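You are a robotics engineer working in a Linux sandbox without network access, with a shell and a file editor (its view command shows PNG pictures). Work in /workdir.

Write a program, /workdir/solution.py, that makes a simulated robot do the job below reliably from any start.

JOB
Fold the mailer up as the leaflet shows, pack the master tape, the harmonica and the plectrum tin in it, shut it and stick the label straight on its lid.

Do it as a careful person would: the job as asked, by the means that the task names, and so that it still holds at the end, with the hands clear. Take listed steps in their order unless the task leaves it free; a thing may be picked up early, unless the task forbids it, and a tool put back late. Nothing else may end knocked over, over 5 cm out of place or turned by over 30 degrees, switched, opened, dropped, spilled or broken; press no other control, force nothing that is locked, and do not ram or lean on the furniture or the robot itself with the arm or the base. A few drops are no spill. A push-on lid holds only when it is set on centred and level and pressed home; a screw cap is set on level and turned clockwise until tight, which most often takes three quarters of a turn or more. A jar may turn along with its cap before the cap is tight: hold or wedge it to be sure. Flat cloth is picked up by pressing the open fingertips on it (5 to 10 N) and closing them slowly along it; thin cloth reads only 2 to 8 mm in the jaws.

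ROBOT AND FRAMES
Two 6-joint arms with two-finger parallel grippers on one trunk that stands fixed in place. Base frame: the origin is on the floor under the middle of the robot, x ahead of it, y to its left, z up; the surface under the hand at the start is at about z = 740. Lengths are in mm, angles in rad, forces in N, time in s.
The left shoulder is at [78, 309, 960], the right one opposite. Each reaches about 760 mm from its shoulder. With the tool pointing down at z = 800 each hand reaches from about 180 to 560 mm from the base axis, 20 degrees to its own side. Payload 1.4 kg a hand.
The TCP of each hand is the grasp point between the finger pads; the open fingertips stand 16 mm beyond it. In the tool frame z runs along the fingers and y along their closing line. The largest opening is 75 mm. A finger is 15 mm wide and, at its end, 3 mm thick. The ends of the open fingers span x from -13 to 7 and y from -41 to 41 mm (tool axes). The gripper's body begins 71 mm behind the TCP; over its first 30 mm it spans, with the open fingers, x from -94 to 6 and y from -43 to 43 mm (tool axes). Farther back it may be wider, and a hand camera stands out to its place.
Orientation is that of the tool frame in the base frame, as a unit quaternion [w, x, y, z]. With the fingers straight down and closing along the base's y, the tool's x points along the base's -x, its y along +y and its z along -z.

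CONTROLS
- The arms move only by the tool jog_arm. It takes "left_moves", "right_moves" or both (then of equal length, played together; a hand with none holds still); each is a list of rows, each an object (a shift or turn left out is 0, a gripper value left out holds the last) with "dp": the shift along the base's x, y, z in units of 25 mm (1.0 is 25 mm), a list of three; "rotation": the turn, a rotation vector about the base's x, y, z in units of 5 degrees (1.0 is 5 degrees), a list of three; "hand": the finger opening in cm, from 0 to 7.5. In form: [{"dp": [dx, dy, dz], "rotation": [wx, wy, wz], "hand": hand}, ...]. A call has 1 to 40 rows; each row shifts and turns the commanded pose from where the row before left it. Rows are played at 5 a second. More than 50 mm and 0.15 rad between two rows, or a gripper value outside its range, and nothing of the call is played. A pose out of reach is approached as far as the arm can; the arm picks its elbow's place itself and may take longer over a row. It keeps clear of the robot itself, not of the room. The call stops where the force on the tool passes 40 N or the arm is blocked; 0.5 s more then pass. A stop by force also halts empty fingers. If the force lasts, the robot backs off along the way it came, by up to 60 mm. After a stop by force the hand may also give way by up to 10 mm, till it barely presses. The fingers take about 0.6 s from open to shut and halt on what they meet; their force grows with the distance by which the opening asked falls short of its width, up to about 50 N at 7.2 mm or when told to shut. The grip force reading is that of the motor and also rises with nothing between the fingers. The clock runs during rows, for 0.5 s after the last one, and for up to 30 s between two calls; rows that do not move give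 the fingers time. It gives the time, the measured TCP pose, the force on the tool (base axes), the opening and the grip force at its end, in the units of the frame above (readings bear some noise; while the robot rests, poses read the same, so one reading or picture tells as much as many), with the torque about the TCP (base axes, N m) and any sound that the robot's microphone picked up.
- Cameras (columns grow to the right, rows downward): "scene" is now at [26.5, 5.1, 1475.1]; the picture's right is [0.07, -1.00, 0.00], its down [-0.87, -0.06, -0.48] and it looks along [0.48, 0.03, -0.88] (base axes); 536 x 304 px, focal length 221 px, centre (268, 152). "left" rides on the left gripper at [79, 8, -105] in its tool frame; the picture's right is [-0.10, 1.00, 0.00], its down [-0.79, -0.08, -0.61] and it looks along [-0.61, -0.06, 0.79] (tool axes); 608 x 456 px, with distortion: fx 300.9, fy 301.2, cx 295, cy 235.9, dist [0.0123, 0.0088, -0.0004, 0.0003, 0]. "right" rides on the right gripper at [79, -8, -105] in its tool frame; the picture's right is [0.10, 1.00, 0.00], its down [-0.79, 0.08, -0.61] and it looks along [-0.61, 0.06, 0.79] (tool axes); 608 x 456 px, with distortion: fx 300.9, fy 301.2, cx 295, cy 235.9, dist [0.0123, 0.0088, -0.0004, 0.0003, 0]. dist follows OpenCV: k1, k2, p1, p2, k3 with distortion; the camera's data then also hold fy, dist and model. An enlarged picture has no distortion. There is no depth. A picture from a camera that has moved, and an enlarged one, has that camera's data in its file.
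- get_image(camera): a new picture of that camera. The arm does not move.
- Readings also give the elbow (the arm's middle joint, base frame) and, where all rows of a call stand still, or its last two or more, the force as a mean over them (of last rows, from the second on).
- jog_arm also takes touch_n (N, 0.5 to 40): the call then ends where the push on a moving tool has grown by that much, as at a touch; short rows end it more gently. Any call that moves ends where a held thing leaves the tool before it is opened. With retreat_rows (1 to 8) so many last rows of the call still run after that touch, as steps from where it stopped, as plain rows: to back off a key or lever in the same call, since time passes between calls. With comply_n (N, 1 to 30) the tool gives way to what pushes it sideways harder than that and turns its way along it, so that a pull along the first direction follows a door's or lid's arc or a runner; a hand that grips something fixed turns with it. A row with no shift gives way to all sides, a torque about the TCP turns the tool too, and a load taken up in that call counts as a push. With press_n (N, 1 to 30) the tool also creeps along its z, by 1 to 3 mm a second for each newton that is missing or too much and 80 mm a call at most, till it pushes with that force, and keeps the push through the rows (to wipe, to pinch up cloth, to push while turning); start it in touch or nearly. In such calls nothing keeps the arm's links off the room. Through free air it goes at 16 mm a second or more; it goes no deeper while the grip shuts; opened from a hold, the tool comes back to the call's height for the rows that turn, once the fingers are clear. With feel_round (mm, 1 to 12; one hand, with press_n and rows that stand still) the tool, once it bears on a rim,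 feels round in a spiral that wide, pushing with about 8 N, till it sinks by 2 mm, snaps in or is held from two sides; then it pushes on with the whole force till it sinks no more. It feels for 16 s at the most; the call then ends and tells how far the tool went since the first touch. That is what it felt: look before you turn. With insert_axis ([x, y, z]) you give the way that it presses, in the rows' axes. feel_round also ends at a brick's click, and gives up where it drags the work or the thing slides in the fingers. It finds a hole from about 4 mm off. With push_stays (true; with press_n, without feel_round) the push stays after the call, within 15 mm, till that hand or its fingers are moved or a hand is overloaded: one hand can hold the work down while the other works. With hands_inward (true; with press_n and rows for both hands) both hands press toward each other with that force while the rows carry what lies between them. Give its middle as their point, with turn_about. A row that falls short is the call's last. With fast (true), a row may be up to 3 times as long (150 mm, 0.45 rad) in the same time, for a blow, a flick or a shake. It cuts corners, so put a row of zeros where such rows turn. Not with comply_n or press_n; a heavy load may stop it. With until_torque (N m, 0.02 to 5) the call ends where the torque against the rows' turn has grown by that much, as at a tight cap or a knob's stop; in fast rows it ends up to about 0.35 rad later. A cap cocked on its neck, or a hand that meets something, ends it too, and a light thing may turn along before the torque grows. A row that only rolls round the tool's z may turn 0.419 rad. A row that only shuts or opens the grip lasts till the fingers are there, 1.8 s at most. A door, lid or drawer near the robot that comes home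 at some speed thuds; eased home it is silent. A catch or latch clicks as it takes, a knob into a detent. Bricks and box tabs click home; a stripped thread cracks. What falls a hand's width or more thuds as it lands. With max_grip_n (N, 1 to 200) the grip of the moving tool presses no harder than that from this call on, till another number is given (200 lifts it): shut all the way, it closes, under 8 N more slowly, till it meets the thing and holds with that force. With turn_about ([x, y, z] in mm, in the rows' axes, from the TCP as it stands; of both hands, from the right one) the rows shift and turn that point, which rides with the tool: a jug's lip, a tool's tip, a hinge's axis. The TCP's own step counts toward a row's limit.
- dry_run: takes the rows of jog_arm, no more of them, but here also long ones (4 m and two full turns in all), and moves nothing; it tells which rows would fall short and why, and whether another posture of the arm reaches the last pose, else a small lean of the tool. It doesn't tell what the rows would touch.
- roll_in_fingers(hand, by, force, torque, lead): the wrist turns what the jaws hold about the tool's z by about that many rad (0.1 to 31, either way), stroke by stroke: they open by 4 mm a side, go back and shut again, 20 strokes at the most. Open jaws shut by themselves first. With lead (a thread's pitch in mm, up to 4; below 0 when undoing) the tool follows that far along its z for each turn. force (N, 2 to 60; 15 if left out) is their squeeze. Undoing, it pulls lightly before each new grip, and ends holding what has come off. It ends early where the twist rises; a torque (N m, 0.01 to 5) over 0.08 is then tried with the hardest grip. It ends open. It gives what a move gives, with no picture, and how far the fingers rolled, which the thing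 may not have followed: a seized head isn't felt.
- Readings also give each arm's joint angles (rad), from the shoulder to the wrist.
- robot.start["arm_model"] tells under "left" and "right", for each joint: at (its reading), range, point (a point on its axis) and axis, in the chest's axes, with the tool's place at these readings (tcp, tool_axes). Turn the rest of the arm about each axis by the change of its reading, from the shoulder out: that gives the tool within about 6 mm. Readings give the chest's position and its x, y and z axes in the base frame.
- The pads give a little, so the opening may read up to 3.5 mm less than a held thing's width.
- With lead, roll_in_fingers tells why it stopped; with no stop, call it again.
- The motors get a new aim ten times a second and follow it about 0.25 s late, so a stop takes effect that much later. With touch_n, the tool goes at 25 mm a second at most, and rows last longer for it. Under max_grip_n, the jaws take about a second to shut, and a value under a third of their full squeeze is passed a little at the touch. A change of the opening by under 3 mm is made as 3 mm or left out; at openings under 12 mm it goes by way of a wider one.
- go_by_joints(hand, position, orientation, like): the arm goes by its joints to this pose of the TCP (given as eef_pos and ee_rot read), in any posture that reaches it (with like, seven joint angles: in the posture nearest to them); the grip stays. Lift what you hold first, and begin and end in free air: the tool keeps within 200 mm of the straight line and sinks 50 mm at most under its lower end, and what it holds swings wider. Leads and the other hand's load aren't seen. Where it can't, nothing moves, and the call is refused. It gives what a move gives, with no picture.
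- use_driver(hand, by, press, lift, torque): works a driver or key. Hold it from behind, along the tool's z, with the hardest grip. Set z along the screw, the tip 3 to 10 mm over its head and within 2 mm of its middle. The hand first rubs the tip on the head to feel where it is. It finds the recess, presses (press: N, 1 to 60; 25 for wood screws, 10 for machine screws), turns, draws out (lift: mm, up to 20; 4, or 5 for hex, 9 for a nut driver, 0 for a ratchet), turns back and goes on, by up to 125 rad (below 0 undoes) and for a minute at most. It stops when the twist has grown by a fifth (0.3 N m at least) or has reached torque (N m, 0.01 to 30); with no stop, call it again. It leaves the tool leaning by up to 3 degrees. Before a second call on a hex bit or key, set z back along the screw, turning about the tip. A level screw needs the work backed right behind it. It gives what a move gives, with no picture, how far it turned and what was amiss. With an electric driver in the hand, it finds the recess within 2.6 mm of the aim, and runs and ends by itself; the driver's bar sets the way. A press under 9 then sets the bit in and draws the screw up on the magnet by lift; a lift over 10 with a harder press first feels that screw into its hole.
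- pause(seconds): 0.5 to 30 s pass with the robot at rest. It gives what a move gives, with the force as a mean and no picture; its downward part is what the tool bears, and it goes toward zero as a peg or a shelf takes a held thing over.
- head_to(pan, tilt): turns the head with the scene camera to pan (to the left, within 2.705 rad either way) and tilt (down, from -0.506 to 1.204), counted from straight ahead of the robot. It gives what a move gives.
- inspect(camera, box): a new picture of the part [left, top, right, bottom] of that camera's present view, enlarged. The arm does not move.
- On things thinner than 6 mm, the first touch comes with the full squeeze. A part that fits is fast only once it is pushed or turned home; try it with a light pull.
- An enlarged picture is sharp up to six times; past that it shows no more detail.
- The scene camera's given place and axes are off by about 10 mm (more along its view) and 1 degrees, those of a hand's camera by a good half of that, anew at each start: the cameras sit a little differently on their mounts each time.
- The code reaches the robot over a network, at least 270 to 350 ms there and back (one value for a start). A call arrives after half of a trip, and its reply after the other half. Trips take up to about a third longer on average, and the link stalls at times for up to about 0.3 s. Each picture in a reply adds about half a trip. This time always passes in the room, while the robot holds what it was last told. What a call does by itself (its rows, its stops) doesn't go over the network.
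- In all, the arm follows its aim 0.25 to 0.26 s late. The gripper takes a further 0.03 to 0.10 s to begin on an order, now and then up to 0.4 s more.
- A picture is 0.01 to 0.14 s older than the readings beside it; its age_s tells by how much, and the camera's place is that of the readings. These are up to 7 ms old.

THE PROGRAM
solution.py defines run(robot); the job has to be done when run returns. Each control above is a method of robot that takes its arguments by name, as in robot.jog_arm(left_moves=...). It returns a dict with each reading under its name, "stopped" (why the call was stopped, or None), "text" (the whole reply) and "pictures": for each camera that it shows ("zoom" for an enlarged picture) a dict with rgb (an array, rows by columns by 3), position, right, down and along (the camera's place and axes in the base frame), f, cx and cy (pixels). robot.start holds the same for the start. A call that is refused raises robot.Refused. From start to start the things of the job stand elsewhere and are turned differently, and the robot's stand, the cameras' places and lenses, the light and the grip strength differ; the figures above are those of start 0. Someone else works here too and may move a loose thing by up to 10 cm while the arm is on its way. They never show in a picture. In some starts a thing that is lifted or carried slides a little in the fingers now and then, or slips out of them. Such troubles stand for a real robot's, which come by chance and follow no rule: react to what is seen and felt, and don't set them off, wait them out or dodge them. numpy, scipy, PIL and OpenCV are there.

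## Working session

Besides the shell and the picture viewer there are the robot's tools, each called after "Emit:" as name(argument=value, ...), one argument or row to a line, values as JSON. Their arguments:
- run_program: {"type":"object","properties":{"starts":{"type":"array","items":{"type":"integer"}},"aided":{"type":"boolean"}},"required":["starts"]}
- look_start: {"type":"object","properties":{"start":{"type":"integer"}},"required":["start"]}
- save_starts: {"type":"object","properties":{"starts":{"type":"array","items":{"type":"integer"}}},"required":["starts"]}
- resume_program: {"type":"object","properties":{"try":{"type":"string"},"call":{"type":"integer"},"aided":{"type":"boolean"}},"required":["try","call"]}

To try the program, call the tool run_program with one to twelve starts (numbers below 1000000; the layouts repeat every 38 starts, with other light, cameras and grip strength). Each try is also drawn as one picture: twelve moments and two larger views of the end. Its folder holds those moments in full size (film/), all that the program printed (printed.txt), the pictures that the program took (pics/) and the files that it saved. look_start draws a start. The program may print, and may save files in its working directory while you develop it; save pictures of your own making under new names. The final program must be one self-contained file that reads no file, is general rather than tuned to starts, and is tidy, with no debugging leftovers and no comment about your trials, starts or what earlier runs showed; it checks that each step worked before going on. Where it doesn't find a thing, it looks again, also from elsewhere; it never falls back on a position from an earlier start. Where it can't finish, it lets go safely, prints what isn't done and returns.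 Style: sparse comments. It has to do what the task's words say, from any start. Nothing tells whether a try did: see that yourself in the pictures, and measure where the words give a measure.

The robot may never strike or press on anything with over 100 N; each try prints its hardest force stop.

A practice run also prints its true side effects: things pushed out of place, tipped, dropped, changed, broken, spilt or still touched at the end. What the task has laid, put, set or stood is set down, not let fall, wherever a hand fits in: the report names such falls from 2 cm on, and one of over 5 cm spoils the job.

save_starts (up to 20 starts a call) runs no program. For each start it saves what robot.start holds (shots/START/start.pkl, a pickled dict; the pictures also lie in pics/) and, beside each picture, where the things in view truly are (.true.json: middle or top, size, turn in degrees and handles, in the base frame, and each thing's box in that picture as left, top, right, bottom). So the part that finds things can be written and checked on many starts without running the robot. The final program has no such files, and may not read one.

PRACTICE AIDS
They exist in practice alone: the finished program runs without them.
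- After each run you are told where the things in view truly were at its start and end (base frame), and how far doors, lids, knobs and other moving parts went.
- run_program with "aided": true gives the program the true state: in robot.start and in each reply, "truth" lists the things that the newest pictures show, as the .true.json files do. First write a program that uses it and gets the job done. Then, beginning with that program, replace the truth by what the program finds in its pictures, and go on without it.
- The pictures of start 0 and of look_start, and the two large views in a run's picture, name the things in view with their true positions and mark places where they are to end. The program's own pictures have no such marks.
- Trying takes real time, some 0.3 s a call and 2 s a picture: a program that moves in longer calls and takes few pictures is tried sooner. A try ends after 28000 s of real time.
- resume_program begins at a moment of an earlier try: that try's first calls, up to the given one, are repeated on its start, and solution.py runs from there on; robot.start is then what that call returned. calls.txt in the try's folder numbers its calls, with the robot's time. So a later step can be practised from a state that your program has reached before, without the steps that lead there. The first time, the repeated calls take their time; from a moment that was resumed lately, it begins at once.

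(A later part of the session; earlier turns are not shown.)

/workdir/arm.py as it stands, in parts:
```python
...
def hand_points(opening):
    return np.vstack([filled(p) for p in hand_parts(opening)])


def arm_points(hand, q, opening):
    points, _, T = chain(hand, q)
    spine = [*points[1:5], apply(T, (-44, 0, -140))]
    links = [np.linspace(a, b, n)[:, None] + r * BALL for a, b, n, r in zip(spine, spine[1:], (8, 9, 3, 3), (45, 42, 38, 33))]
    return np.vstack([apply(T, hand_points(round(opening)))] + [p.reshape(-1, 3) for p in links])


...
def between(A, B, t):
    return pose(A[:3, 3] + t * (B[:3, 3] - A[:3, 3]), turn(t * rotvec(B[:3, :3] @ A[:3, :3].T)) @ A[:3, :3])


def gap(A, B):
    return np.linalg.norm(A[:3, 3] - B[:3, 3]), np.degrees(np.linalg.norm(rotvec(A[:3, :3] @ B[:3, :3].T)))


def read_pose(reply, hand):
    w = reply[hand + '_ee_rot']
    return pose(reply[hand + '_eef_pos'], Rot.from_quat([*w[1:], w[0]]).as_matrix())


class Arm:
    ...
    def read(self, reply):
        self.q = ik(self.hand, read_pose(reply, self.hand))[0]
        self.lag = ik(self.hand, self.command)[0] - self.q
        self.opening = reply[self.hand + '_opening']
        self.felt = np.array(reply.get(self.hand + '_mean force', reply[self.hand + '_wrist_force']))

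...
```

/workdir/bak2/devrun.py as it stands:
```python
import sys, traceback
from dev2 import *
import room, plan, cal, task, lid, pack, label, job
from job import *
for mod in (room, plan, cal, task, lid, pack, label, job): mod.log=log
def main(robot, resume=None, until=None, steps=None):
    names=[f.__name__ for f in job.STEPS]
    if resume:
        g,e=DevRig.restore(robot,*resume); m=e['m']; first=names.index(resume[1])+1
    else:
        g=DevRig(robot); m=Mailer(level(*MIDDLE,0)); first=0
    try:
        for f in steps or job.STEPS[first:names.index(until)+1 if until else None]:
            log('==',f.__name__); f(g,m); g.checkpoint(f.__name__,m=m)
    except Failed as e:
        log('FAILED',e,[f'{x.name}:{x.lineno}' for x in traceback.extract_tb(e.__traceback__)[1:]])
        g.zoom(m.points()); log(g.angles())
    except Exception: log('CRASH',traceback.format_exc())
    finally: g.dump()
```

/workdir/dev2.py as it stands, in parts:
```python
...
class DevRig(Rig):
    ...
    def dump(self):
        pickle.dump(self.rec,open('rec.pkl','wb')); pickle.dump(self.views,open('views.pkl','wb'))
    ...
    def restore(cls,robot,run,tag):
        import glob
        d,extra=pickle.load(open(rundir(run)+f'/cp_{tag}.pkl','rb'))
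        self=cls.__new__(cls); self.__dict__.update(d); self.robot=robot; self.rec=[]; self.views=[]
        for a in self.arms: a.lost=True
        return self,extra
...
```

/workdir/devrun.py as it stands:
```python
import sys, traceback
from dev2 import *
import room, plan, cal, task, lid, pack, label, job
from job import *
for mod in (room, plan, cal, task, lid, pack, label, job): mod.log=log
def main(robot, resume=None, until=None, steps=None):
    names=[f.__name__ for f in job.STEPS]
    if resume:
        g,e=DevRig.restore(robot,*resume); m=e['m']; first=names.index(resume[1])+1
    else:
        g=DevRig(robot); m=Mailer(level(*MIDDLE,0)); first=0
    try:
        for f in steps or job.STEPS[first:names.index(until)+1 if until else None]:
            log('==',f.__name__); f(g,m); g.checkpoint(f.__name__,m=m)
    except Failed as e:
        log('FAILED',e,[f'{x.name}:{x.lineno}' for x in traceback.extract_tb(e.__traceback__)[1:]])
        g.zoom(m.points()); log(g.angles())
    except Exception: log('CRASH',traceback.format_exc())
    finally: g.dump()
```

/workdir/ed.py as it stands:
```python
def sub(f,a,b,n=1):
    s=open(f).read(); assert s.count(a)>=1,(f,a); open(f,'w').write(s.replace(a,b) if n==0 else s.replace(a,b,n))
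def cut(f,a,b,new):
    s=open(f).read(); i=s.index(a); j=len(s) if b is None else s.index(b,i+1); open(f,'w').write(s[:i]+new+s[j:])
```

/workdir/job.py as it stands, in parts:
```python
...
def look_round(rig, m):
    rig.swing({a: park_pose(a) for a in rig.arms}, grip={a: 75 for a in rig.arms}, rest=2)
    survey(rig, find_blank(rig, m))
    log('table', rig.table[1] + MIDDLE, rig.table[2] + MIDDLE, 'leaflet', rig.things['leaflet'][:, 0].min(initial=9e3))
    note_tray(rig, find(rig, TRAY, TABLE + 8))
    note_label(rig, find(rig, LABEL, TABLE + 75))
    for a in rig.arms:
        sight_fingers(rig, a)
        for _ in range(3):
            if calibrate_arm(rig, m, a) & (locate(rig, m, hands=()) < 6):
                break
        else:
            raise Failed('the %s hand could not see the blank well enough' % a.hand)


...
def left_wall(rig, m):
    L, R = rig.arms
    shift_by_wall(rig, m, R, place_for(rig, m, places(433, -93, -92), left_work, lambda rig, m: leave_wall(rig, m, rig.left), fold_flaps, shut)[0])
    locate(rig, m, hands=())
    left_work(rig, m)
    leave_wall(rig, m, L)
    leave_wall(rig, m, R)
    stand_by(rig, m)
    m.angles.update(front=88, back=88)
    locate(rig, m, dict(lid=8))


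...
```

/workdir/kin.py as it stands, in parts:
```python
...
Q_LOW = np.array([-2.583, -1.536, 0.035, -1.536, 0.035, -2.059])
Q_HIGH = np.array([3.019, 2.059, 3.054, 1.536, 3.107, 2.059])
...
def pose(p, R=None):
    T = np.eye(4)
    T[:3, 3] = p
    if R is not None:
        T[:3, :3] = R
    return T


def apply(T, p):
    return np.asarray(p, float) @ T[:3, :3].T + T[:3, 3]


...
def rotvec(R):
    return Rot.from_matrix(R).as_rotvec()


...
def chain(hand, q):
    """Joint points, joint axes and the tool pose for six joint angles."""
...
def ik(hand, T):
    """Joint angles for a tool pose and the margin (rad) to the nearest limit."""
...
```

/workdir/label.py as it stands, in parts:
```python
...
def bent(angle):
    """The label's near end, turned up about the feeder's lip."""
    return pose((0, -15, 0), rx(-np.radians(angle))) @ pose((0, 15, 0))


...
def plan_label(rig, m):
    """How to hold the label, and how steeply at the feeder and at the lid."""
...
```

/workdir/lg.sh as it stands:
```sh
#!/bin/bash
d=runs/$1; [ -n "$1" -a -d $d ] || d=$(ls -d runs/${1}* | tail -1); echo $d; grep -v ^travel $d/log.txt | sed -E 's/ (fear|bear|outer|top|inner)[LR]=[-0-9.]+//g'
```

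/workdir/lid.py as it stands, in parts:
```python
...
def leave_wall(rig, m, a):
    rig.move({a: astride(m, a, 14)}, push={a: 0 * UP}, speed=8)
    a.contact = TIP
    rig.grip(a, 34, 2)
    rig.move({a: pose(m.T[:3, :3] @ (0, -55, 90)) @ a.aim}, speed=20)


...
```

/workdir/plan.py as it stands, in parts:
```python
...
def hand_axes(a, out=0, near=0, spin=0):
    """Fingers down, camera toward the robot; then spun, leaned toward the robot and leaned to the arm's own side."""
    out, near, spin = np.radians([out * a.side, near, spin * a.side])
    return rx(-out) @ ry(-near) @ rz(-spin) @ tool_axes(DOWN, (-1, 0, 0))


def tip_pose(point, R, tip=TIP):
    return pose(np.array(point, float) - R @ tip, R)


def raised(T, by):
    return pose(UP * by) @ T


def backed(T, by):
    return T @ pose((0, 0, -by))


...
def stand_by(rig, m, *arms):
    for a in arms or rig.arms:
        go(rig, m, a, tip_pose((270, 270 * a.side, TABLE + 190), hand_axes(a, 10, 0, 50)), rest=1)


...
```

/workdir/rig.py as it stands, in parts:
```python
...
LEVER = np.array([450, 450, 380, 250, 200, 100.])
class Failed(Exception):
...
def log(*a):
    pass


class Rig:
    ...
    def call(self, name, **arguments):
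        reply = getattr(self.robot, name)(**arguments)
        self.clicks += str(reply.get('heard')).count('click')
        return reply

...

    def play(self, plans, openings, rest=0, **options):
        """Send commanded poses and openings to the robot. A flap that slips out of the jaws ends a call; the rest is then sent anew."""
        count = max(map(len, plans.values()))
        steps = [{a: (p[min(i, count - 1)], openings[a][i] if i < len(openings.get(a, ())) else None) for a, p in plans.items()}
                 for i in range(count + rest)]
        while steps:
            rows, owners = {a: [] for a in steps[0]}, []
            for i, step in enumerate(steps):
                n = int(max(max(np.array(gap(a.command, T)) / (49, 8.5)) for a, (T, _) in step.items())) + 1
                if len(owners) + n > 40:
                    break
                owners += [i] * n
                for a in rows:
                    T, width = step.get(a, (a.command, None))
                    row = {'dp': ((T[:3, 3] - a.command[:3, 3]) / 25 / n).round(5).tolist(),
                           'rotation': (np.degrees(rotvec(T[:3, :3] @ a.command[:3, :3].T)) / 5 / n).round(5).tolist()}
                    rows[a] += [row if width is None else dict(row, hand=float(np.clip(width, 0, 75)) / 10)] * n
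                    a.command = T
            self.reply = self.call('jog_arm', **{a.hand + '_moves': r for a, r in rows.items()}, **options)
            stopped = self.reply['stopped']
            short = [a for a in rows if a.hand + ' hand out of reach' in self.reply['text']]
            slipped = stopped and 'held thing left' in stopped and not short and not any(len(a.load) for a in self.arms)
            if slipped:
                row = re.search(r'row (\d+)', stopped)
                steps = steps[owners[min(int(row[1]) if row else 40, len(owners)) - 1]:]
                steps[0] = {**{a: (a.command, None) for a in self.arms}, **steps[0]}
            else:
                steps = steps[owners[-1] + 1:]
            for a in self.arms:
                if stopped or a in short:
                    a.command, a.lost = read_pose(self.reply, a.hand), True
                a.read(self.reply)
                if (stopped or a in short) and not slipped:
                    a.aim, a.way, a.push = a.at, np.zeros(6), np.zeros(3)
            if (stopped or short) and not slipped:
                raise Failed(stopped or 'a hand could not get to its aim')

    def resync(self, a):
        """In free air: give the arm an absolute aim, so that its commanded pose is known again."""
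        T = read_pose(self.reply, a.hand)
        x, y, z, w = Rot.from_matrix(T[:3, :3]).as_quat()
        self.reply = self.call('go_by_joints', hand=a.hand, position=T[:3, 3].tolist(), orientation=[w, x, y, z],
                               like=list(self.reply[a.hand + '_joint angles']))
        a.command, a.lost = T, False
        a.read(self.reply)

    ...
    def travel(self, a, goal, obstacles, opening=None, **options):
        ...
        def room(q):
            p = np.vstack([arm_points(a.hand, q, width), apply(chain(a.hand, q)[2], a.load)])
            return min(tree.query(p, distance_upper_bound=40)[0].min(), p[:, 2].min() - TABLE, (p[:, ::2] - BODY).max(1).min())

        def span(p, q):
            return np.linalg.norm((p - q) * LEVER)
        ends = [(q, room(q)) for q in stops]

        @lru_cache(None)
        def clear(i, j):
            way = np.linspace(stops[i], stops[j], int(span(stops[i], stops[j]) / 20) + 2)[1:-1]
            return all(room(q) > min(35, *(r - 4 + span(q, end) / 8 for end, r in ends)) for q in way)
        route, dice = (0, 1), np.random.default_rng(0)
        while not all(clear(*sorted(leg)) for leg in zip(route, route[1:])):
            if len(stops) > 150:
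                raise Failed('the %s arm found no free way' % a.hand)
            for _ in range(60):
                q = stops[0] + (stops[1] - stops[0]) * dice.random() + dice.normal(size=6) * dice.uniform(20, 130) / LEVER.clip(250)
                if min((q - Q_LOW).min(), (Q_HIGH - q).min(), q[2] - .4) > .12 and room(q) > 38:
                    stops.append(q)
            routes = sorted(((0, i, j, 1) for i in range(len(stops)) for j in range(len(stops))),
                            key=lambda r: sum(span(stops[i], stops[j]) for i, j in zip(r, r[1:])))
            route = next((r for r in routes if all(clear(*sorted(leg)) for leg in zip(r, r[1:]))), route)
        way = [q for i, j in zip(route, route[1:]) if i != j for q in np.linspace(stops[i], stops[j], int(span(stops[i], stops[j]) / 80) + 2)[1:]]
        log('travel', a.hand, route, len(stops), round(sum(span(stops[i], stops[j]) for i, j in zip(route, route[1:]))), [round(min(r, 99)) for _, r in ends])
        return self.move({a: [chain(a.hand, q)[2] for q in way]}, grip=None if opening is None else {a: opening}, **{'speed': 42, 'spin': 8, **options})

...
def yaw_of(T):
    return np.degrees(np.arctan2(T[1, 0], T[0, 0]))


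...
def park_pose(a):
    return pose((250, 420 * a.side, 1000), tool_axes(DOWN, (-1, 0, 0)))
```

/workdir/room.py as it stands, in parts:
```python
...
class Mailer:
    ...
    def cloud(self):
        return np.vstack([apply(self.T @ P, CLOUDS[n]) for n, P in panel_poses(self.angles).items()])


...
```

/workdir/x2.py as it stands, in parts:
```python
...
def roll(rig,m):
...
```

```bash
cd /workdir && ./lg.sh 074_start5 | cut -c1-220
```

```text
runs/074_start5
== look_round
head [-6.4 -4.   0.4 -0.3  0.2  1.3 -0.3  0.5 -0.3] 490 491
table [ 280. -920.] [1080.  610.] leaflet 780.0
find tray [ 518.7 -413.6  748. ] 157.44 0.71 0.99 [None, None]
find label [523.9 367.  815. ] 64.08 0.88 1.0 [[523.0, 390.0, 815.0], -116.0]
fingers left [-3.2  0.7  9.2  0.1 -0.   0.3] 40 40
sight left [-15.1 -17.9   2.8  -0.7  -3.2   3.9] 246 249
sight left [-4.8 -0.3 -3.5  0.2  0.1  0.6] 235 242
sight left [-0.7  1.7 -1.8 -0.   0.5  0.7] 150 154
sight left [ 0.7 -1.3  0.8  0.3 -0.1 -0.3] 233 239
sight left [ 0.3  0.6  1.   0.1 -0.4  0.3] 214 219
sight left [ 0.3 -0.3  0.4  0.  -0.2 -0. ] 185 193
sight left [-0.5 -0.4 -0.6 -0.1  0.1  0.1] 207 213
sight left [ 0.3 -1.2  0.3 -0.1  0.2  0.2] 196 198
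sight left [ 0.4  0.1  0.7 -0.2  0.2 -0.3] 214 218
arm left 9 16.72 [ -2.8 -12.1   1.    0.3  -0.9   0.6   1.2   0.   -0.7  -2.4   0.   -3.1  -2.5  -0.2   9.2  -0.3  -0.3   0.4]
locate [508.  -22.3] 40.41 {} moved [ 0.2 -0.3  0. ] sd [1.7 1.7 0.2] 406 408
   truth [508.0, -2.0, 741.0] 41.0 
fingers right [-0.7 -0.7  2.2  0.1 -0.1 -0.2] 39 40
sight right [  8.7 -16.6   1.8  -0.   -0.8  -1.7] 269 275
sight right [-2.5 -3.5  0.6 -1.6 -0.8 -0.6] 297 307
sight right [-0.1  1.8 -3.  -0.2 -0.1 -0.6] 173 178
sight right [ 1.9  0.2 -0.  -0.  -0.1 -0.5] 183 185
sight right [-1.  -0.1  0.4  0.2 -0.3  0.1] 275 289
sight right [ 0.6  1.9  2.1 -0.2 -0.3  0. ] 198 200
sight right [ 0.1 -0.4 -0.3  0.1 -0.2  0. ] 210 216
sight right [0.5 0.1 0.1 0.1 0.1 0.1] 198 206
sight right [ 1.5 -0.4 -0.3  0.6  0.3 -0.1] 182 187
arm right 9 26.04 [ -2.6 -13.   -3.    0.1  -1.    0.2  -1.   -0.7  -1.7   0.7  -0.5  -2.7  -0.7  -1.1   1.5  -0.2  -0.1  -0.3]
locate [508.1 -22.3] 40.41 {} moved [ 0. -0.  0.] sd [1.7 1.7 0.2] 408 409
   truth [508.0, -2.0, 741.0] 41.0 
CHECKPOINT look_round call 53 t 100.4
== back_wall
place 595 [393.  71.] 179.0 room 24.68
spots 6 17 [ 80 185   2] [-190    0    2] 18.49 13.9 272.16
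locate [510.1 -21.3] 40.42 {} moved [ 2.1 -0.6  0. ] sd [1.  1.  0.1] 811 818
   truth [508.0, -2.0, 741.0] 41.0 
locate [499.   14.7] 83.35 {} moved [-3.2  0.5 -6. ] sd [1.2 1.2 0.1] 879 892
   truth [500.0, 34.0, 742.0] 84.0 wingL=0.2 wingR=0.3 tuck=0.3
spots 6 12 [135   0   2] [-80 185   2] 11.54 16.01 192.12
locate [501.7  15.5] 83.39 {} moved [ 1.1 -2.6  0. ] sd [1.1 1.  0.2] 581 594
   truth [500.0, 34.0, 742.0] 84.0 wingL=0.2 tuck=0.3
locate [468.3  50. ] 124.61 {} moved [-9.3 -3.1 -6.6] sd [1.2 1.2 0.1] 939 947
   truth [468.0, 69.0, 741.0] 125.0 wingR=0.3 tuck=0.4
spots 6 8 [ 85 -85   2] [-80 185   2] 14.51 17.46 289.17
locate [470.6  50.2] 124.72 {} moved [-1.1 -2.   0.1] sd [1.1 1.  0.1] 629 637
   truth [468.0, 69.0, 741.0] 125.0 front=0.2 tuck=0.4
locate [424.1  72.6] 163.77 {} moved [-9.4 -5.1 -1.6] sd [1.2 1.1 0.1] 920 929
   truth [424.0, 92.0, 742.0] 164.0 wingR=0.3 tuck=0.4
spots 3 3 [ 85 -85   2] [-30 255   2] 19.5 21.37 341.96
locate [426.5  72.6] 163.76 {} moved [-2.3 -0.7 -0. ] sd [1.  1.  0.1] 770 780
   truth [424.0, 92.0, 742.0] 164.0 wingR=0.3 tuck=0.4
locate [398.9  72. ] 178.45 {} moved [-5.9 -1.1 -0.6] sd [1.3 1.1 0.1] 897 901
   truth [399.0, 91.0, 742.0] 179.0 wingR=0.3
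under -3.72 -0.49 -21.63 wingR=0.3
under -3.74 -0.65 -22.23 lid=0.4 wingR=0.3 tuck=0.6
under -3.66 0.16 2.7 back=2.5 lid=3.2 wingR=0.3 tuck=0.6
sweep (63, 200, 5, 72, 15, 1) back=55.7 lid=11.8 wingR=0.3 tuck=3.9
sweep (141, 60, 5, 42, 15, 10) back=140.1 lid=-7.7 wingR=0.3
sweep (40, 140, 5, 55, 15, 0) back=80.8 wingR=0.3 tuck=-1.3
locate [399.2  72.5] 178.24 {'back': 83, 'lid': -2} moved [-0.3 -0.5 -0.2] sd [1.4 1.3 0.2 1.  1.5] 671 707
   truth [399.0, 91.0, 741.0] 179.0 wingR=0.3 tuck=-1.3
CHECKPOINT back_wall call 142 t 321.2
== front_wall
place 595 [408.  31.] 179.0 room 25
place 1 [399.2  72.5] 178.24 room 4.66
locate [400.2  71.6] 178.32 {} moved [-1.   0.9  0.1] sd [1.3 1.2 0.2] 422 461
   truth [399.0, 91.0, 741.0] 179.0 back=80.8 wingR=0.3
locate [413.6  29.7] 178.57 {} moved [-5.6  1.2 -0.4] sd [1.5 1.4 0.2] 570 698
   truth [414.0, 49.0, 741.0] 179.0 back=78.9 wingR=0.3 tuck=-1.2
rocked back=65.9 wingR=0.3 tuck=-1.2
held back=65.6 front=16.4 wingR=0.3
  TIGHT 167 hands 24 joint margins [33.5 66.4]
sweep (141, 56, -22, 55, 0, 10) back=65.6 front=137.6
sweep (60, 130, -22, 25, 0, 0) back=65.6 front=81.8 wingR=0.3
locate [413.8  26.3] 177.58 {'back': 80, 'lid': -4, 'front': 83} moved [-0.3  3.4 -1. ] sd [1.7 1.5 0.2 2.4 3.5 0.8] 479 661
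   truth [414.0, 45.0, 741.0] 178.0 back=65.6 front=81.8 wingR=0.3 tuck=-1.2
CHECKPOINT front_wall call 175 t 412.4
== right_wall
place 595 [430.  37.] -91.0 room 25
pinch 2.5 back=65.5 front=86.7 lid=-0.2 wingR=0.3
locate [428.   38.5] -91.45 {'back': 69, 'lid': -3, 'front': 83} moved [-1.5 -2.1 -0.5] sd [1.3 1.3 0.2 1.  1.7 4.9] 692 720
   truth [427.0, 58.0, 741.0] -91.0 front=81.8
ear back=67.1 front=69.2
ear back=67.1 front=69.2
ear back=54.2 front=69.2 wingR=0.3
ear back=59.3 front=69.2
straight back=91.0 front=69.2 wingR=0.3
straight back=81.0 front=69.2 lid=-1.3 wingR=0.3
  TIGHT 204 hands 25 joint margins [54.2 59.7]
sweep (94, 55, 58, 26, 15, 2.5) back=80.8 front=92.4 lid=-1.3
sweep (65, 90, 58, 30, 15, 0) back=80.8 front=82.0 lid=-1.3
under -2.76 -0.49 2.95 back=80.8 front=82.0
sweep (90, 121, -14, 54, 25, 1) back=79.3 front=82.0
STOPPED 214 stopped in row 22 (right hand): the held thing left the tool; the commanded pose is now the measured one
squeezed 8.5 back=81.1 front=81.9
latch 0 9.2 0 back=81.7 front=81.8
latch -4 10.8 0 back=81.9 front=81.9
latch -8 14.8 0 back=82.0 front=82.1
latch -8 15.0 0 back=82.2 front=82.2
latch 0 8.5 0 back=82.3 front=82.3
latch -4 9.0 0 back=82.4 front=82.4
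latch -8 12.8 0 back=82.4 front=82.4
latch -8 13.0 0 back=82.5 front=82.5
STOPPED 230 stopped in row 4 (right hand): the held thing left the tool; the commanded pose is now the measured one
latch 0 9.2 0 back=82.7 front=82.7
latch -4 10.2 0 back=82.8 front=82.8
  TEXT 233 heard: click, click
latch -8 14.0 2 back=83.1 front=83.1
CHECKPOINT right_wall call 237 t 585.2
== left_wall
place 595 [403. -53.] -97.0 room 25
locate [399.4 -50.8] -96.84 {} moved [-1.7 -3.8  0.2] sd [1.8 1.8 0.3] 198 308
   truth [400.0, -32.0, 743.0] -96.0 back=87.3 front=87.3 lid=-0.9 wingR=0.2
ear back=87.5 front=87.6
ear back=87.6 front=87.6
ear back=87.7 front=87.7
ear back=87.7 front=87.7
under -2.06 0.5 1.29 back=87.8 front=87.8 wingR=0.2
sweep (90, 121, 14, 54, 25, 1) back=87.8 front=87.8 wingR=0.2
squeezed 19.0
  TEXT 264 heard: click, click
latch 0 9.2 2
locate [396. -55.] -96.99 {'lid': 2} moved [ 4.6 -3.  -0.2] sd [1.4 1.5 0.3 0.3] 554 616
   truth [396.0, -36.0, 741.0] -97.0 front=88.9 wingR=0.2 tuck=-0.8
CHECKPOINT left_wall call 278 t 692.5
== pack_things
find tray [ 519.  -413.9  748. ] 157.36 0.68 0.98 [None, None]
find master tape [ 485.4 -494.9  752. ] 160.43 0.64 1.0 [[489.0, -476.0, 752.0], -19.0]
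reach master tape 25
item master tape [ 484.  -495.9  752. ] -19.76 0.61 1.0 [1.8 0.2] [489.0, -476.0, 752.0]
at item 285 r tip [ 486.9 -498.1  748.7] err [-0.9 -0.8  0.3] lag [ 0.5  1.2 -1.1 -0.9  0.5  0.4] F [-3.2  1.2  1.3] open 75.0
grip 57.0
locate [396.  -54.2] -97.06 {} moved [-0.9 -0.1 -0.1] sd [1.7 1.9 0.4] 166 225
   truth [396.0, -36.0, 741.0] -97.0 back=88.9 front=88.9
down 293 r tip [404.8 -54.2 749.9] err [1.8 0.8 3.5] lag [-0.3  1.5  0.7 -0.8  0.2  0.5] F [-1.7  0.9  3.5] open 57.0
{'name': 'master tape', 'centre': [401.0, -38.0, 751.0], 'size': [80.0, 58.0, 16.0], 'yaw': -6.0, 'tilt': 1, 'foot_top_z': [743.0, 760.0], 'n': 293}
in box [ 3.5 33.  11. ] -169.66 0.18 0.43 {'name': 'master tape', 'centre': [400.0, -39.0, 751.0], 'size': [80.0, 58.0, 16.0], 'yaw': -6.0, 'tilt': 0, 'foot_top_z': [743.0, 759.0], 'n': 296}
find tray [ 519.  -413.9  748. ] 157.44 0.82 0.98 [None, None]
find harmonica [ 524.5 -408.2  752. ] 152.07 0.86 0.87 [[525.0, -387.0, 753.0], -26.0]
reach harmonica 25
item harmonica [ 522.6 -408.4  752. ] -26.88 0.8 0.96 [1.9 1. ] [525.0, -387.0, 753.0]
at item 303 r tip [ 527.5 -409.5  746.2] err [0.6 1.1 0.4] lag [-0.5  1.4 -1.3 -0.4 -0.7 -0.6] F [-3.3  0.8  0.1] open 53.0
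grip 26.5
locate [395.7 -55.4] -96.82 {} moved [ 1.3 -0.1  0.2] sd [1.7 1.8 0.4] 142 201
   truth [396.0, -36.0, 741.0] -97.0 back=88.9 front=89.0
down 310 r tip [400.1 -51.7 766.1] err [-1.7 -0.4  2.1] lag [ 0.3  1.6  0.4 -1.1  0.6  0.2] F [-0.4 -1.9  4.1] open 26.5
{'name': 'harmonica', 'centre': [396.0, -41.0, 771.0], 'size': [100.0, 27.0, 18.0], 'yaw': 84.0, 'tilt': 15, 'foot_top_z': [759.0, 784.0], 'n': 310}
in box [ 6.1  0.7 28. ] 179.4 0.53 0.68 {'name': 'harmonica', 'centre': [395.0, -41.0, 768.0], 'size': [100.0, 27.0, 18.0], 'yaw': 83.0, 'tilt': 0, 'foot_top_z': [759.0, 777.0], 'n': 313}
find tray [ 518.9 -413.8  748. ] 157.44 0.89 0.98 [None, None]
find plectrum tin [ 556.5 -327.4  752. ] 163.1 0.77 0.97 [[558.0, -307.0, 752.0], -16.0]
reach plectrum tin 25
item plectrum tin [ 554.8 -327.3  752. ] -16.66 0.74 0.97 [1.7 0.2] [558.0, -307.0, 752.0]
at item 320 r tip [ 557.6 -326.9  748.6] err [-1.1  1.5  0.3] lag [-0.5  1.4 -1.4 -0.7 -0.7 -0.6] F [-2.5  0.5  1.1] open 74.5
grip 45.0
locate [396.  -54.1] -97.05 {} moved [-1.4  0.1 -0.2] sd [1.7 1.9 0.4] 166 217
   truth [396.0, -36.0, 741.0] -97.0 back=89.0 front=89.1
down 328 r tip [402.3 -54.  783.9] err [-0.7  0.9  3.6] lag [ 0.2  1.6  0.7 -1.2 -0.4 -0.6] F [-0.4 -1.   4.3] open 45.0
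{'name': 'plectrum tin', 'centre': [398.0, -37.0, 785.0], 'size': [60.0, 46.0, 16.0], 'yaw': -7.0, 'tilt': 1, 'foot_top_z': [777.0, 793.0], 'n': 328}
in box [  0.7 -23.2  45. ] 94.78 0.57 0.3 {'name': 'plectrum tin', 'centre': [398.0, -37.0, 785.0], 'size': [60.0, 46.0, 16.0], 'yaw': -6.0, 'tilt': 0, 'foot_top_z': [777.0, 793.0], 'n': 331}
locate [396.6 -54.9] -97.22 {'lid': 2} moved [ 0.7  0.7 -0.2] sd [1.3 1.5 0.3 0.3] 619 689
   truth [396.0, -36.0, 741.0] -97.0 front=89.2 wingR=0.2 tuck=-0.8
CHECKPOINT pack_things call 336 t 854.2
== close
lid pinch 2.2 back=89.5 front=89.4 wingL=0.7 lid=1.0 tuck=-0.8
tuck back=89.8 wingL=1.3 lid=2.6 wingR=0.2 tuck=107.2
tuck back=90.1 front=89.4 wingL=1.2 lid=1.7 wingR=0.2 tuck=61.2
wing wingL=0.6 lid=0.8 wingR=159.0 tuck=61.1
wing back=90.2 wingL=0.7 lid=0.9 wingR=92.5 tuck=61.1
front pinch 2.5 front=87.3 wingL=1.4 lid=0.2 tuck=61.1
wing front=86.6 wingL=162.4 lid=-8.6 tuck=61.0
wing back=88.9 front=87.8 wingL=94.6 lid=-8.6 wingR=92.5 tuck=61.0
locate [396.3 -57.9] -97.53 {'lid': 1, 'tuck': 61} moved [ 3.   0.1 -0.3] sd [1.5 1.5 0.3 0.3 7. ] 481 588
   truth [397.0, -40.0, 741.0] -97.0 front=88.9 lid=-0.9 wingR=92.5 tuck=61.0
top back=89.2 front=89.2 lid=-0.8 wingR=92.5 tuck=61.0
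lead [ 1.3 -1.5  1.4] [0. 0. 0.] back=89.3 front=89.3 lid=-0.8 wingR=92.5 tuck=60.9
lead [ 0.8  1.1 -1.5] [ 0.1 -0.1  0. ] back=89.3 front=89.3 wingL=94.5 lid=-0.6 wingR=92.4 tuck=60.9
lead [-0.1  1.3 -2.5] [ 0.2 -0.1 -0.1] front=89.3 wingL=94.5 lid=4.6 wingR=92.4 tuck=67.0
lead [-1.6  0.9 -0.6] [ 0.3 -0.1 -0.4] front=89.4 wingL=94.5 lid=7.1 wingR=92.4 tuck=84.1
lead [-1.9  0.8  0.4] [ 0.1 -0.  -0.4] front=89.4 wingL=94.5 lid=6.0 wingR=92.4 tuck=96.4
lead [-1.2  0.9 -4.3] [-0.   0.1 -0.2] front=89.4 wingL=94.5 lid=6.0 wingR=92.4 tuck=97.6
lead [-0.7 -3.3  7. ] [-0.   0.  -0.7] front=89.4 wingL=94.5 lid=9.0 wingR=92.4 tuck=115.9
lead [ 0.4 -2.7  7.1] [-0.2  0.   0.1] front=89.4 wingL=94.5 lid=8.9 wingR=92.4 tuck=115.8
lead [-1.6 -1.5  3.3] [-0.3  0.1  0.9] front=89.4 wingL=94.5 lid=7.5 wingR=92.4 tuck=113.9
lead [-0.3 -1.6 -4.5] [-0.5  0.1  1.3] front=89.4 wingL=94.5 lid=13.9 wingR=92.4 tuck=108.1
lead [-1.   1.1 -4.2] [-0.4 -0.4  0.6] front=89.4 wingL=94.5 lid=21.5 wingR=92.4 tuck=111.1
lead [-1.7  1.8 -4.8] [-0.4 -0.5  0.1] front=89.4 wingL=94.5 lid=29.1 wingR=92.4 tuck=113.6
lead [-1.6  2.1 -5.9] [-0.3 -0.6 -0.4] wingL=94.5 lid=35.4 wingR=92.4 tuck=114.9
lead [-0.   3.1 -4.4] [-0.2 -0.8 -1.1] wingL=94.5 lid=35.9 wingR=92.4 tuck=115.0
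lead [1.6 2.2 0.1] [-0.  -0.7 -1.6] front=89.4 wingL=94.5 lid=47.9 wingR=92.4 tuck=114.2
lead [ 0.7  2.1 -3.1] [ 0.  -0.4 -1.5] front=89.4 wingL=94.5 lid=52.8 wingR=92.4 tuck=114.1
lead [ 2.4  1.7 -0.8] [ 0.3 -0.5 -1.9] front=89.4 wingL=94.5 lid=62.2 wingR=92.4 tuck=111.8
lead [4.9 1.6 3.5] [ 0.5 -0.4 -2. ] front=89.4 wingL=94.5 lid=71.5 wingR=92.4 tuck=107.2
lead [4.8 1.1 4. ] [ 0.7  0.  -1.6] front=89.4 wingL=94.5 lid=71.7 wingR=92.4 tuck=106.8
lead [4.1 0.2 3.7] [ 0.8  0.4 -1.1] front=89.4 wingL=94.5 lid=71.5 wingR=92.4 tuck=107.0
STOPPED 391 stopped in row 5 (left hand): the held thing left the tool; the commanded pose is now the measured one
[ 1.5  1.9 -2.7] front=89.4 wingL=94.5 lid=71.1 wingR=92.4 tuck=103.4
[ 5.4  1.8 -4. ] front=89.4 wingL=94.5 lid=79.9 wingR=92.4 tuck=98.3
[ 8.7  3.3 -6.2] front=89.4 wingL=94.5 lid=91.4 wingR=92.4 tuck=88.2
front=89.4 lid=91.4 wingR=92.4 tuck=88.2
back=91.0 front=89.4 lid=91.4 wingR=92.4 tuck=88.2
locate [395.5 -56.3] -97.66 {'lid': 90} moved [-1.5 -1.1 -0.1] sd [1.4 1.6 0.3 8. ] 347 575
   truth [397.0, -39.0, 741.0] -97.0 front=89.4 lid=91.4 wingR=92.4 tuck=88.2
CHECKPOINT close call 404 t 1015.6
== stick_label
find label [524.2 367.  815. ] 64.1 0.97 1.0 [[523.0, 390.0, 815.0], -116.0]
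label plan [-0.2  1.   0. ] -0.98 (25, 25) 13.45
held label [-11.4  -2.2  -1.3] -0.47 0.97 [396.  -68.3 863. ] -98.86 {'name': 'label', 'centre': [397.0, -50.0, 862.0], 'size': [64.0, 90.0, 0.0], 'yaw': -98.0, 'tilt': 32, 'foot_top_z': [839.0, 886.0], 'n': 414}
held label [ 1.1 -0.4 -1.5] 0.55 1.0 [399.4 -79.2 863.1] -97.32 {'name': 'label', 'centre': [401.0, -61.0, 862.0], 'size': [64.0, 90.0, 0.0], 'yaw': -97.0, 'tilt': 32, 'foot_top_z': [838.0, 885.0], 'n': 416}
label [19.9  1.  72. ] 179.88 0.73 1.0
CHECKPOINT stick_label call 442 t 1107.7
```

```bash
cd /workdir && python3 - <<'E'
import pickle
from dev2 import *
for run,ns in (('074_start12',(208,209,210,211)),('074_start0',(75,)),('074_start1',(227,))):
    rec=pickle.load(open(f'runs/{run}/rec.pkl','rb'))
    for r in rec:
        if r['n'] in ns:
            print('-----',run,r['n']); print('\n'.join(l[:250] for l in r['reply']['text'].split('\n') if not l.startswith('truth'))[:900] if r['n']==ns[-1] else '')
            for h,x in zip(HANDS,r['arms']): print(h,'q',np.degrees(x['q']),'cmd',np.degrees(ik(h,x['cmd'])[0]))
E
sed -n 205,212p runs/074_start12/calls.txt | cut -c1-300; python3 -c "
from kin import *
print(np.degrees(Q_LOW),np.degrees(Q_HIGH))"
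```

```text
----- 074_start12 208

left q [ 13.2  19.  131.  -16.3  44.6  38. ] cmd [ 13.6  17.5 131.7 -16.8  45.4  38.6]
right q [ 36.5  31.4 124.8  -6.3 116.7  38.3] cmd [ 36.3  36.2 126.   -1.4 115.1  38.6]
----- 074_start12 209

left q [ 37.1  31.  112.   10.8  99.3  29.2] cmd [ 37.6  32.9 111.7  11.2 101.3  28.3]
right q [ 36.5  31.5 124.9  -6.5 116.6  38.3] cmd [ 36.3  36.2 126.   -1.4 115.1  38.6]
----- 074_start12 210

left q [ 37.1  31.  111.9  10.8  99.3  29.2] cmd [ 37.6  32.9 111.7  11.2 101.3  28.3]
right q [ 36.5  31.5 124.7  -6.3 116.8  38.4] cmd [ 36.3  36.2 126.   -1.4 115.1  38.6]
----- 074_start12 211
time: 570.8
left_eef_pos: [402.5, 47.9, 795.1]
left_ee_rot: [0.234, 0.048, 0.969, -0.062]
left_wrist_force: [-0.1, -1.0, 0.8]
left_mean force: [-0.32, 0.26, 1.95]
left_ft_torque: [-0.02, 0.05, 0.02]
left_opening: 25.3
left_grip_force: 0.5
left_joint angles: [0.646, 0.538, 0.0, 1.953, 0.187, 1.726, 0.511]
left_elbow: [184.1, 207.0, 1187.0]
left hand out of reach, approached as far as the arm can: row 1 (row 1: the arm can't take that pose from this posture; short by 0.0 mm and 0.052 rad)
right_eef_pos: [411.1, -103.2, 764.5]
right_ee_rot: [0.336, 0.076, 0.938, -0.024]
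right_wrist_force: [-1.8, 0.0, 19.5]
right_mean force: [-2.32, -0.29, 19.07]
right_ft_torque: [0.09, 0.81, 0.0]
right_opening: 8.8
right_grip_force: 22.2
right_joint angles: [0.635, 0.548, 0.0, 2.178, -0.112, 2.037, 0.668]
right_elbow: [187.1, -206.1, 1185.0]
left joints allow a turn about the tool's z of: [1.571, -1.571]
ch
left q [ 37.   30.8 112.   10.6  98.9  29.2] cmd [ 37.   30.8 112.   10.6  98.9  29.2]
right q [ 36.5  31.5 124.7  -6.3 116.8  38.4] cmd [ 36.3  36.2 126.   -1.4 115.1  38.6]
----- 074_start0 75
time: 149.9
left_eef_pos: [304.1, 212.4, 755.6]
left_ee_rot: [0.023, -0.043, 0.932, -0.359]
left_wrist_force: [-4.8, -1.8, 14.4]
left_ft_torque: [-0.17, -0.03, -0.12]
left_opening: 0.0
left_grip_force: 35.9
left_joint angles: [-0.099, 0.585, 0.0, 2.342, 0.204, 0.836, -0.003]
left_elbow: [225.1, 316.0, 1180.1]
right_eef_pos: [293.6, -90.0, 757.2]
right_ee_rot: [-0.007, 0.015, 0.931, 0.363]
right_wrist_force: [5.2, -4.9, 10.8]
right_ft_torque: [0.05, -0.06, -0.07]
right_opening: 0.0
right_grip_force: 38.9
right_joint angles: [0.333, 0.595, 0.0, 2.356, -0.099, 0.874, 0.473]
right_elbow: [219.2, -244.9, 1178.9]
right hand out of reach, approached as far as the arm can: row 12 (row 12: the arm would meet the robot's body; short by 7.0 mm and 0.017 rad)
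left joints allow a turn about the tool's z of: [2.094, -2.094]
right joints allow a turn about the tool's z of: [1.571, -2.618]
chest positio
left q [ -5.7  33.5 134.3  11.7  47.8  -0.2] cmd [ -8.3  35.6 132.9   2.6  56.8  -1.2]
right q [ 19.1  34.1 135.1  -5.7  50.2  27. ] cmd [ 19.1  34.1 135.1  -5.7  50.2  27. ]
----- 074_start1 227
time: 593.9
left_eef_pos: [354.5, 28.6, 864.4]
left_ee_rot: [0.353, 0.067, 0.933, -0.001]
left_wrist_force: [1.6, -0.6, -1.0]
left_ft_torque: [-0.02, 0.01, -0.02]
left_opening: 33.6
left_grip_force: 0.0
left_joint angles: [0.89, 0.279, 0.0, 2.082, 0.237, 2.073, 0.606]
left_elbow: [117.9, 228.0, 1214.0]
right_eef_pos: [347.1, -136.6, 841.3]
right_ee_rot: [0.349, 0.046, 0.935, -0.041]
right_wrist_force: [0.4, 0.8, -0.6]
right_ft_torque: [0.02, 0.01, 0.04]
right_opening: 33.6
right_grip_force: 0.0
right_joint angles: [0.7, 0.108, 0.0, 2.403, 0.117, 2.096, 0.658]
right_elbow: [97.0, -269.0, 1222.1]
right hand out of reach, approached as far as the arm can: row 5 (row 5: the arm would meet the other arm; short by 20.0 mm and 0.017 rad)
right joints allow a turn about the tool's z of: [1.396, 0.0]
chest position: [-0.2, 0.1, 960.1]
chest axes: [[1.0, 0.0, 0.0], [0.0, 1.0, 0.0], [0.0, 0.0, 1.0]
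left q [ 51.   16.  119.4  13.5 118.8  34.6] cmd [ 51.2  14.7 120.1  14.1 119.6  35.1]
right q [ 40.1   6.2 137.7   6.6 120.1  37.7] cmd [ 40.1   6.2 137.7   6.6 120.1  37.7]
205 551.2 s jog_arm
206 555.1 s jog_arm
207 556.7 s jog_arm
208 560.9 s jog_arm
209 567.0 s jog_arm
210 569.1 s jog_arm
211 570.8 s jog_arm
212 571.4 s inspect
[-147.99499848  -88.00631733    2.00535228  -88.00631733    2.00535228
 -117.97201002] [172.97595835 117.97201002 174.98131063  88.00631733 178.01798695
 117.97201002]
```

```bash
cd /workdir && cat > d1.py <<'E'
from devrun import *
import time
class Bot:
    start=None
g,e=DevRig.restore(None,'074_start11','close'); m=e['m']
for a in g.arms: a.lost=False
L,R=g.arms
print(m.T[:3,3],yaw_of(m.T),g.label[:3,3],yaw_of(g.label),m.angles)
L.aim=park_pose(L)
grasp,up,down=plan_label(g,m)
T=g.label@pose((0,-35,-2))@bent(up)@grasp
print(T,np.degrees(ik('left',T)[0]))
for name,p in dict(box=m.cloud(),R=arm_points('right',ik('right',R.aim)[0],0),**g.things).items():
    for k in (0,20,40,60):
        P=arm_points('left',ik('left',backed(T,k))[0],40); print(name,k,cKDTree(p).query(P)[0].min().round(),end=' | ')
    print()
for k in (0,20,40,60):
    P=arm_points('left',ik('left',backed(T,k))[0],40); i=(P[:,::2]-BODY).max(1).argmin(); print('body',(P[:,::2]-BODY).max(1).min(),P[i],i,len(hand_points(40)),'table',P[:,2].min()-TABLE)
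E
timeout 300 python3 d1.py; rm -f log.txt
```

```text
[390.4 -37.4 740. ] -96.63263440938948 [423.9 310.3 815. ] -72.59277722290098 {'back': 88, 'lid': np.float64(89.95900190647446), 'front': 88, 'fearR': 90, 'bearR': 90, 'outerR': 90, 'topR': 90, 'innerR': 90, 'fearL': 90, 'bearL': 90, 'outerL': 90, 'topL': 90, 'innerL': 90, 'tuck': np.float64(61.00000000000018), 'wingR': 85, 'wingL': 85}
[[ -0.3   0.4   0.9 349.7]
 [  1.    0.1   0.3 286. ]
 [  0.    0.9  -0.4 826.1]
 [  0.    0.    0.    1. ]] [ 32.4  28.8 169.2 -72.2 133.8 -63.4]
box 0 127.0 | box 20 128.0 | box 40 131.0 | box 60 137.0 | 
R 0 378.0 | R 20 374.0 | R 40 369.0 | R 60 362.0 | 
walls 0 286.0 | walls 20 291.0 | walls 40 296.0 | walls 60 302.0 | 
leaflet 0 328.0 | leaflet 20 347.0 | leaflet 40 365.0 | leaflet 60 384.0 | 
tray 0 392.0 | tray 20 388.0 | tray 40 385.0 | tray 60 384.0 | 
feeder 0 25.0 | feeder 20 42.0 | feeder 40 61.0 | feeder 60 80.0 | 
body 31.020667066200303 [171.7 193.  896. ] 886 628 table 58.947348717785644
body 23.351805315023086 [178.4 335.  871.2] 618 628 table 67.39971395259988
body 14.697972342037247 [165.8 314.3 879.7] 606 628 table 75.852079187414
body 16.388445388999912 [167.2 297.9 881.4] 593 628 table 84.3044444222279
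```

```bash
cd /workdir && cp *.py bak2/ && python3 - <<'E'
from ed import *
cut('rig.py','    def play(self','    def resync','''    def play(self, plans, openings, rest=0, **options):
        """Send commanded poses and openings to the robot. After a harmless halt the rest is sent anew."""
        count, shortfall = max(map(len, plans.values())), 0
        steps = [{a: (p[min(i, count - 1)], openings[a][i] if i < len(openings.get(a, ())) else None) for a, p in plans.items()}
                 for i in range(count + rest)]
        while steps:
            rows, marks = {a: [] for a in steps[0]}, []
            for i, step in enumerate(steps):
                n = int(max(max(np.array(gap(a.command, T)) / (49, 8.5)) for a, (T, _) in step.items())) + 1
                if len(marks) + n > 40:
                    break
                for a in rows:
                    T, width = step.get(a, (a.command, None))
                    row = {'dp': ((T[:3, 3] - a.command[:3, 3]) / 25 / n).round(5).tolist(),
                           'rotation': (np.degrees(rotvec(T[:3, :3] @ a.command[:3, :3].T)) / 5 / n).round(5).tolist()}
                    rows[a] += [row if width is None else dict(row, hand=float(np.clip(width, 0, 75)) / 10)] * n
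                    a.command = T
                marks += [(i, [a.command for a in self.arms])] * n
            self.reply = self.call('jog_arm', **{a.hand + '_moves': r for a, r in rows.items()}, **options)
            stopped = self.reply['stopped']
            short = re.findall(r'(left|right) hand out of reach.*row (\\d+):.*short by ([\\d.]+) mm', self.reply['text'])
            shortfall += sum(float(mm) + 3 for *_, mm in short)
            ends = [int(row) for row in re.findall(r'in row (\\d+)', stopped or '') + [row for _, row, _ in short]]
            last, commands = marks[min([len(marks), *ends]) - 1]
            fault = shortfall > 25 or stopped and ('held thing left' not in stopped or any(len(a.load) for a in self.arms))
            for a, T in zip(self.arms, commands):
                a.command = read_pose(self.reply, a.hand) if stopped else T
                a.lost |= bool(stopped or short)
                a.read(self.reply)
            if fault:
                for a in self.arms:
                    a.aim, a.way, a.push = a.at, np.zeros(6), np.zeros(3)
                raise Failed(stopped or 'a hand could not get to its aim')
            steps = steps[last + 1:]
            if stopped:
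                steps.insert(0, {a: (T, None) for a, T in zip(self.arms, commands)})

''')
E
grep -n "steps\[0\] = " bak2/rig.py; grep -h STOPPED runs/07*/log.txt | sed -E 's/[0-9]+/N/g' | sort | uniq -c
```

```text
82:                steps[0] = {**{a: (a.command, None) for a in self.arms}, **steps[0]}
      1 STOPPED N stopped in row N (left hand): the held thing left the tool; the commanded pose is now the measured one
      4 STOPPED N stopped in row N (right hand): the held thing left the tool; the commanded pose is now the measured one
```

```bash
cd /workdir && python3 - <<'E'
from ed import *
sub('rig.py','''            steps = steps[last + 1:]
            if stopped:
                steps.insert(0, {a: (T, None) for a, T in zip(self.arms, commands)})
''','''            steps = steps[last + (not stopped):]
            if stopped:
                steps[0] = {**{a: (T, None) for a, T in zip(self.arms, commands)}, **steps[0]}
''')
cut('rig.py','''        @lru_cache(None)
        def clear(i, j)''','''        way = [q for i, j in zip(route''','''        def roomy(q, wanted):
            return room(q) > min(wanted, *(r - 4 + span(q, end) / 8 for end, r in ends))

        @lru_cache(None)
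        def clear(i, j, wanted):
            way = np.linspace(stops[i], stops[j], int(span(stops[i], stops[j]) / 20) + 2)[1:-1]
            return all(roomy(q, wanted) for q in np.roll(way, len(way) // 2, 0))
        dice = np.random.default_rng(0)
        for wanted in (35, 35, 35, 24, 24, 14, 14, 6):
            routes = sorted(((0, i, j, 1) for i in range(len(stops)) for j in range(len(stops))),
                            key=lambda r: sum(span(stops[i], stops[j]) for i, j in zip(r, r[1:])))
            route = next((r for r in routes if all(clear(*sorted(r[k:k + 2]), wanted) for k in (0, 2, 1))), None)
            if route:
                break
            for _ in range(50):
                q = stops[0] + (stops[1] - stops[0]) * dice.uniform(-.3, 1.3).clip(0, 1) + dice.normal(size=6) * dice.uniform(20, 130) / LEVER.clip(250)
                if min((q - Q_LOW).min(), (Q_HIGH - q).min(), q[2] - .4) > .09 and roomy(q, wanted + 3):
                    stops.append(q)
        else:
            raise Failed('the %s arm found no free way' % a.hand)
''')
sub('rig.py','dice.uniform(-.3, 1.3).clip(0, 1)','np.clip(dice.uniform(-.3, 1.3), 0, 1)')
sub('rig.py',"log('travel', a.hand, route, len(stops),","log('travel', a.hand, route, wanted, len(stops),")
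sub('job.py','''    leave_wall(rig, m, L)
    leave_wall(rig, m, R)
    stand_by(rig, m)
''','''    for a in rig.arms:
        leave_wall(rig, m, a)
        stand_by(rig, m, a)
''')
E
cat >> d1.py <<'E'
g.move=lambda goals,**k: print('MOVE',len(goals[L]))
R_.log=print
L.opening=0
t0=time.time(); go(g,m,L,T,40); print(time.time()-t0)
E
timeout 300 python3 d1.py | tail -4; rm -f log.txt
```

```text
body 16.388445388999912 [167.2 297.9 881.4] 593 628 table 84.3044444222279
travel left (0, 14, 78, 1) 24 92 1109 [50, 25]
MOVE 15
2.2971949577331543
```

```bash
cd /workdir && cat > solution.py <<'E'
import sys; sys.path.insert(0,'/workdir')
from devrun import *
def run(robot):
    g=DevRig(robot); out=[]; dice=np.random.default_rng(1)
    for k in range(150):
        a=g.arms[k%2]
        for _ in range(1000):
            R=hand_axes(a,dice.uniform(-10,60),dice.uniform(-20,45),dice.uniform(-90,110)); y=a.side*dice.uniform(-50,330); z=dice.uniform(735,800)
            P=[tip_pose((x,y,z),R) for x in np.arange(460,100,-8)]
            ok=[ik(a.hand,T)[1]>.03 for T in P]; br=[(apply(T,hand_points(0))[:,::2]-(150,855)).max(1).min() for T in P]
            i=next((i for i,b in enumerate(br) if b<50),None); j=next((i for i,b in enumerate(br) if b<-8),None)
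            if i and j and all(ok[i:j+1]): break
        P=P[i:j+1]; P=[between(P[0],P[-1],t) for t in np.linspace(0,1,30)]
        q0,q1=ik(a.hand,a.command)[0],ik(a.hand,raised(P[0],120))[0]
        path=[chain(a.hand,q0+(q1-q0)*t)[2] for t in np.linspace(0,1,7)[1:]]+P
        rows=[]; c=a.command
        for T in path:
            rows.append(dict(dp=((T[:3,3]-c[:3,3])/25).tolist(),rotation=(np.degrees(rotvec(T[:3,:3]@c[:3,:3].T))/5).tolist(),hand=0)); c=T
        try: r=robot.dry_run(**{a.hand+'_moves':rows}); out.append((a.hand,path,r['text']))
        except robot.Refused as e: out.append((a.hand,path,'REFUSED '+str(e)))
    pickle.dump(out,open('dry.pkl','wb'))
E
```

```text
(no output)
```

Emit:
run_program(
  starts=[0],
  aided=true,
)

```text
start 0: the program ran to its end; ended at 54 s after 150 calls; force stops 0; side effects: none; picture: runs/075_start0/film.png
truly, at the start (base frame, mm): mailer middle [412.0, 32.0, 741.0], turned -125.0 degrees; master tape middle [385.0, -328.0, 752.0], turned -75.0 degrees; mailer inside top [415.0, 30.0, 743.0], turned -125.0 degrees; harmonica middle [478.0, -308.0, 753.0], turned -82.0 degrees; plectrum tin middle [563.0, -289.0, 752.0], turned -72.0 degrees; label middle [466.0, 350.0, 815.0], turned -84.0 degrees; label feeder middle [504.0, 354.0, 777.0], turned -84.0 degrees; mailer left front ear middle [398.0, 171.0, 741.0], turned to -0.0 degrees (shut 90.0, open 0.0); purple post tray middle [470.0, -309.0, 746.0], turned -78.0 degrees; mailer left inner wall middle [524.0, 194.0, 741.0], turned to 0.0 degrees (shut 90.0, open 0.0); mailer left wall top middle [502.0, 162.0, 741.0], turned to 0.0 degrees (shut 90.0, open 0.0); mailer front wall middle [337.0, 85.0, 741.0], turned to 0.0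 degrees (shut 90.0, open 0.0); mailer left outer wall middle [480.0, 130.0, 741.0], turned to -0.0 degrees (shut 90.0, open 0.0); mailer right inner wall middle [300.0, -129.0, 741.0], turned to 0.0 degrees (shut 90.0, open 0.0)
truly, at the end (base frame, mm): mailer middle [412.0, 32.0, 741.0], turned -125.0 degrees; master tape middle [385.0, -328.0, 752.0], turned -75.0 degrees; mailer inside top [415.0, 30.0, 743.0], turned -125.0 degrees; harmonica middle [478.0, -308.0, 753.0], turned -82.0 degrees; plectrum tin middle [563.0, -289.0, 752.0], turned -72.0 degrees; label middle [466.0, 350.0, 815.0], turned -84.0 degrees; label feeder middle [504.0, 354.0, 777.0], turned -84.0 degrees; mailer left front ear middle [398.0, 171.0, 741.0], turned to -0.0 degrees (shut 90.0, open 0.0); purple post tray middle [470.0, -309.0, 746.0], turned -78.0 degrees; mailer left inner wall middle [524.0, 194.0, 741.0], turned to 0.0 degrees (shut 90.0, open 0.0); mailer left wall top middle [502.0, 162.0, 741.0], turned to 0.0 degrees (shut 90.0, open 0.0); mailer front wall middle [337.0, 85.0, 741.0], turned to 0.0 degrees (shut 90.0, open 0.0); mailer left outer wall middle [480.0, 130.0, 741.0], turned to -0.0 degrees (shut 90.0, open 0.0); mailer right inner wall middle [300.0, -129.0, 741.0], turned to 0.0 degrees (shut 90.0, open 0.0)
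truly, parts that move: mailer left front ear turns from 90 (shut) to 0 (open) degrees: -0 at the start, -0 to -0 on the way, -0 at the end; mailer left inner wall turns from 90 (shut) to 0 (open) degrees: 0 at the start, 0 to 0 on the way, 0 at the end; mailer left wall top turns from 90 (shut) to 0 (open) degrees: 0 at the start, 0 to 0 on the way, 0 at the end; mailer front wall turns from 90 (shut) to 0 (open) degrees: 0 at the start, 0 to 0 on the way, 0 at the end; mailer left outer wall turns from 90 (shut) to 0 (open) degrees: -0 at the start, -0 to -0 on the way, -0 at the end; mailer right inner wall turns from 90 (shut) to 0 (open) degrees: 0 at the start, 0 to 0 on the way, 0 at the end
```

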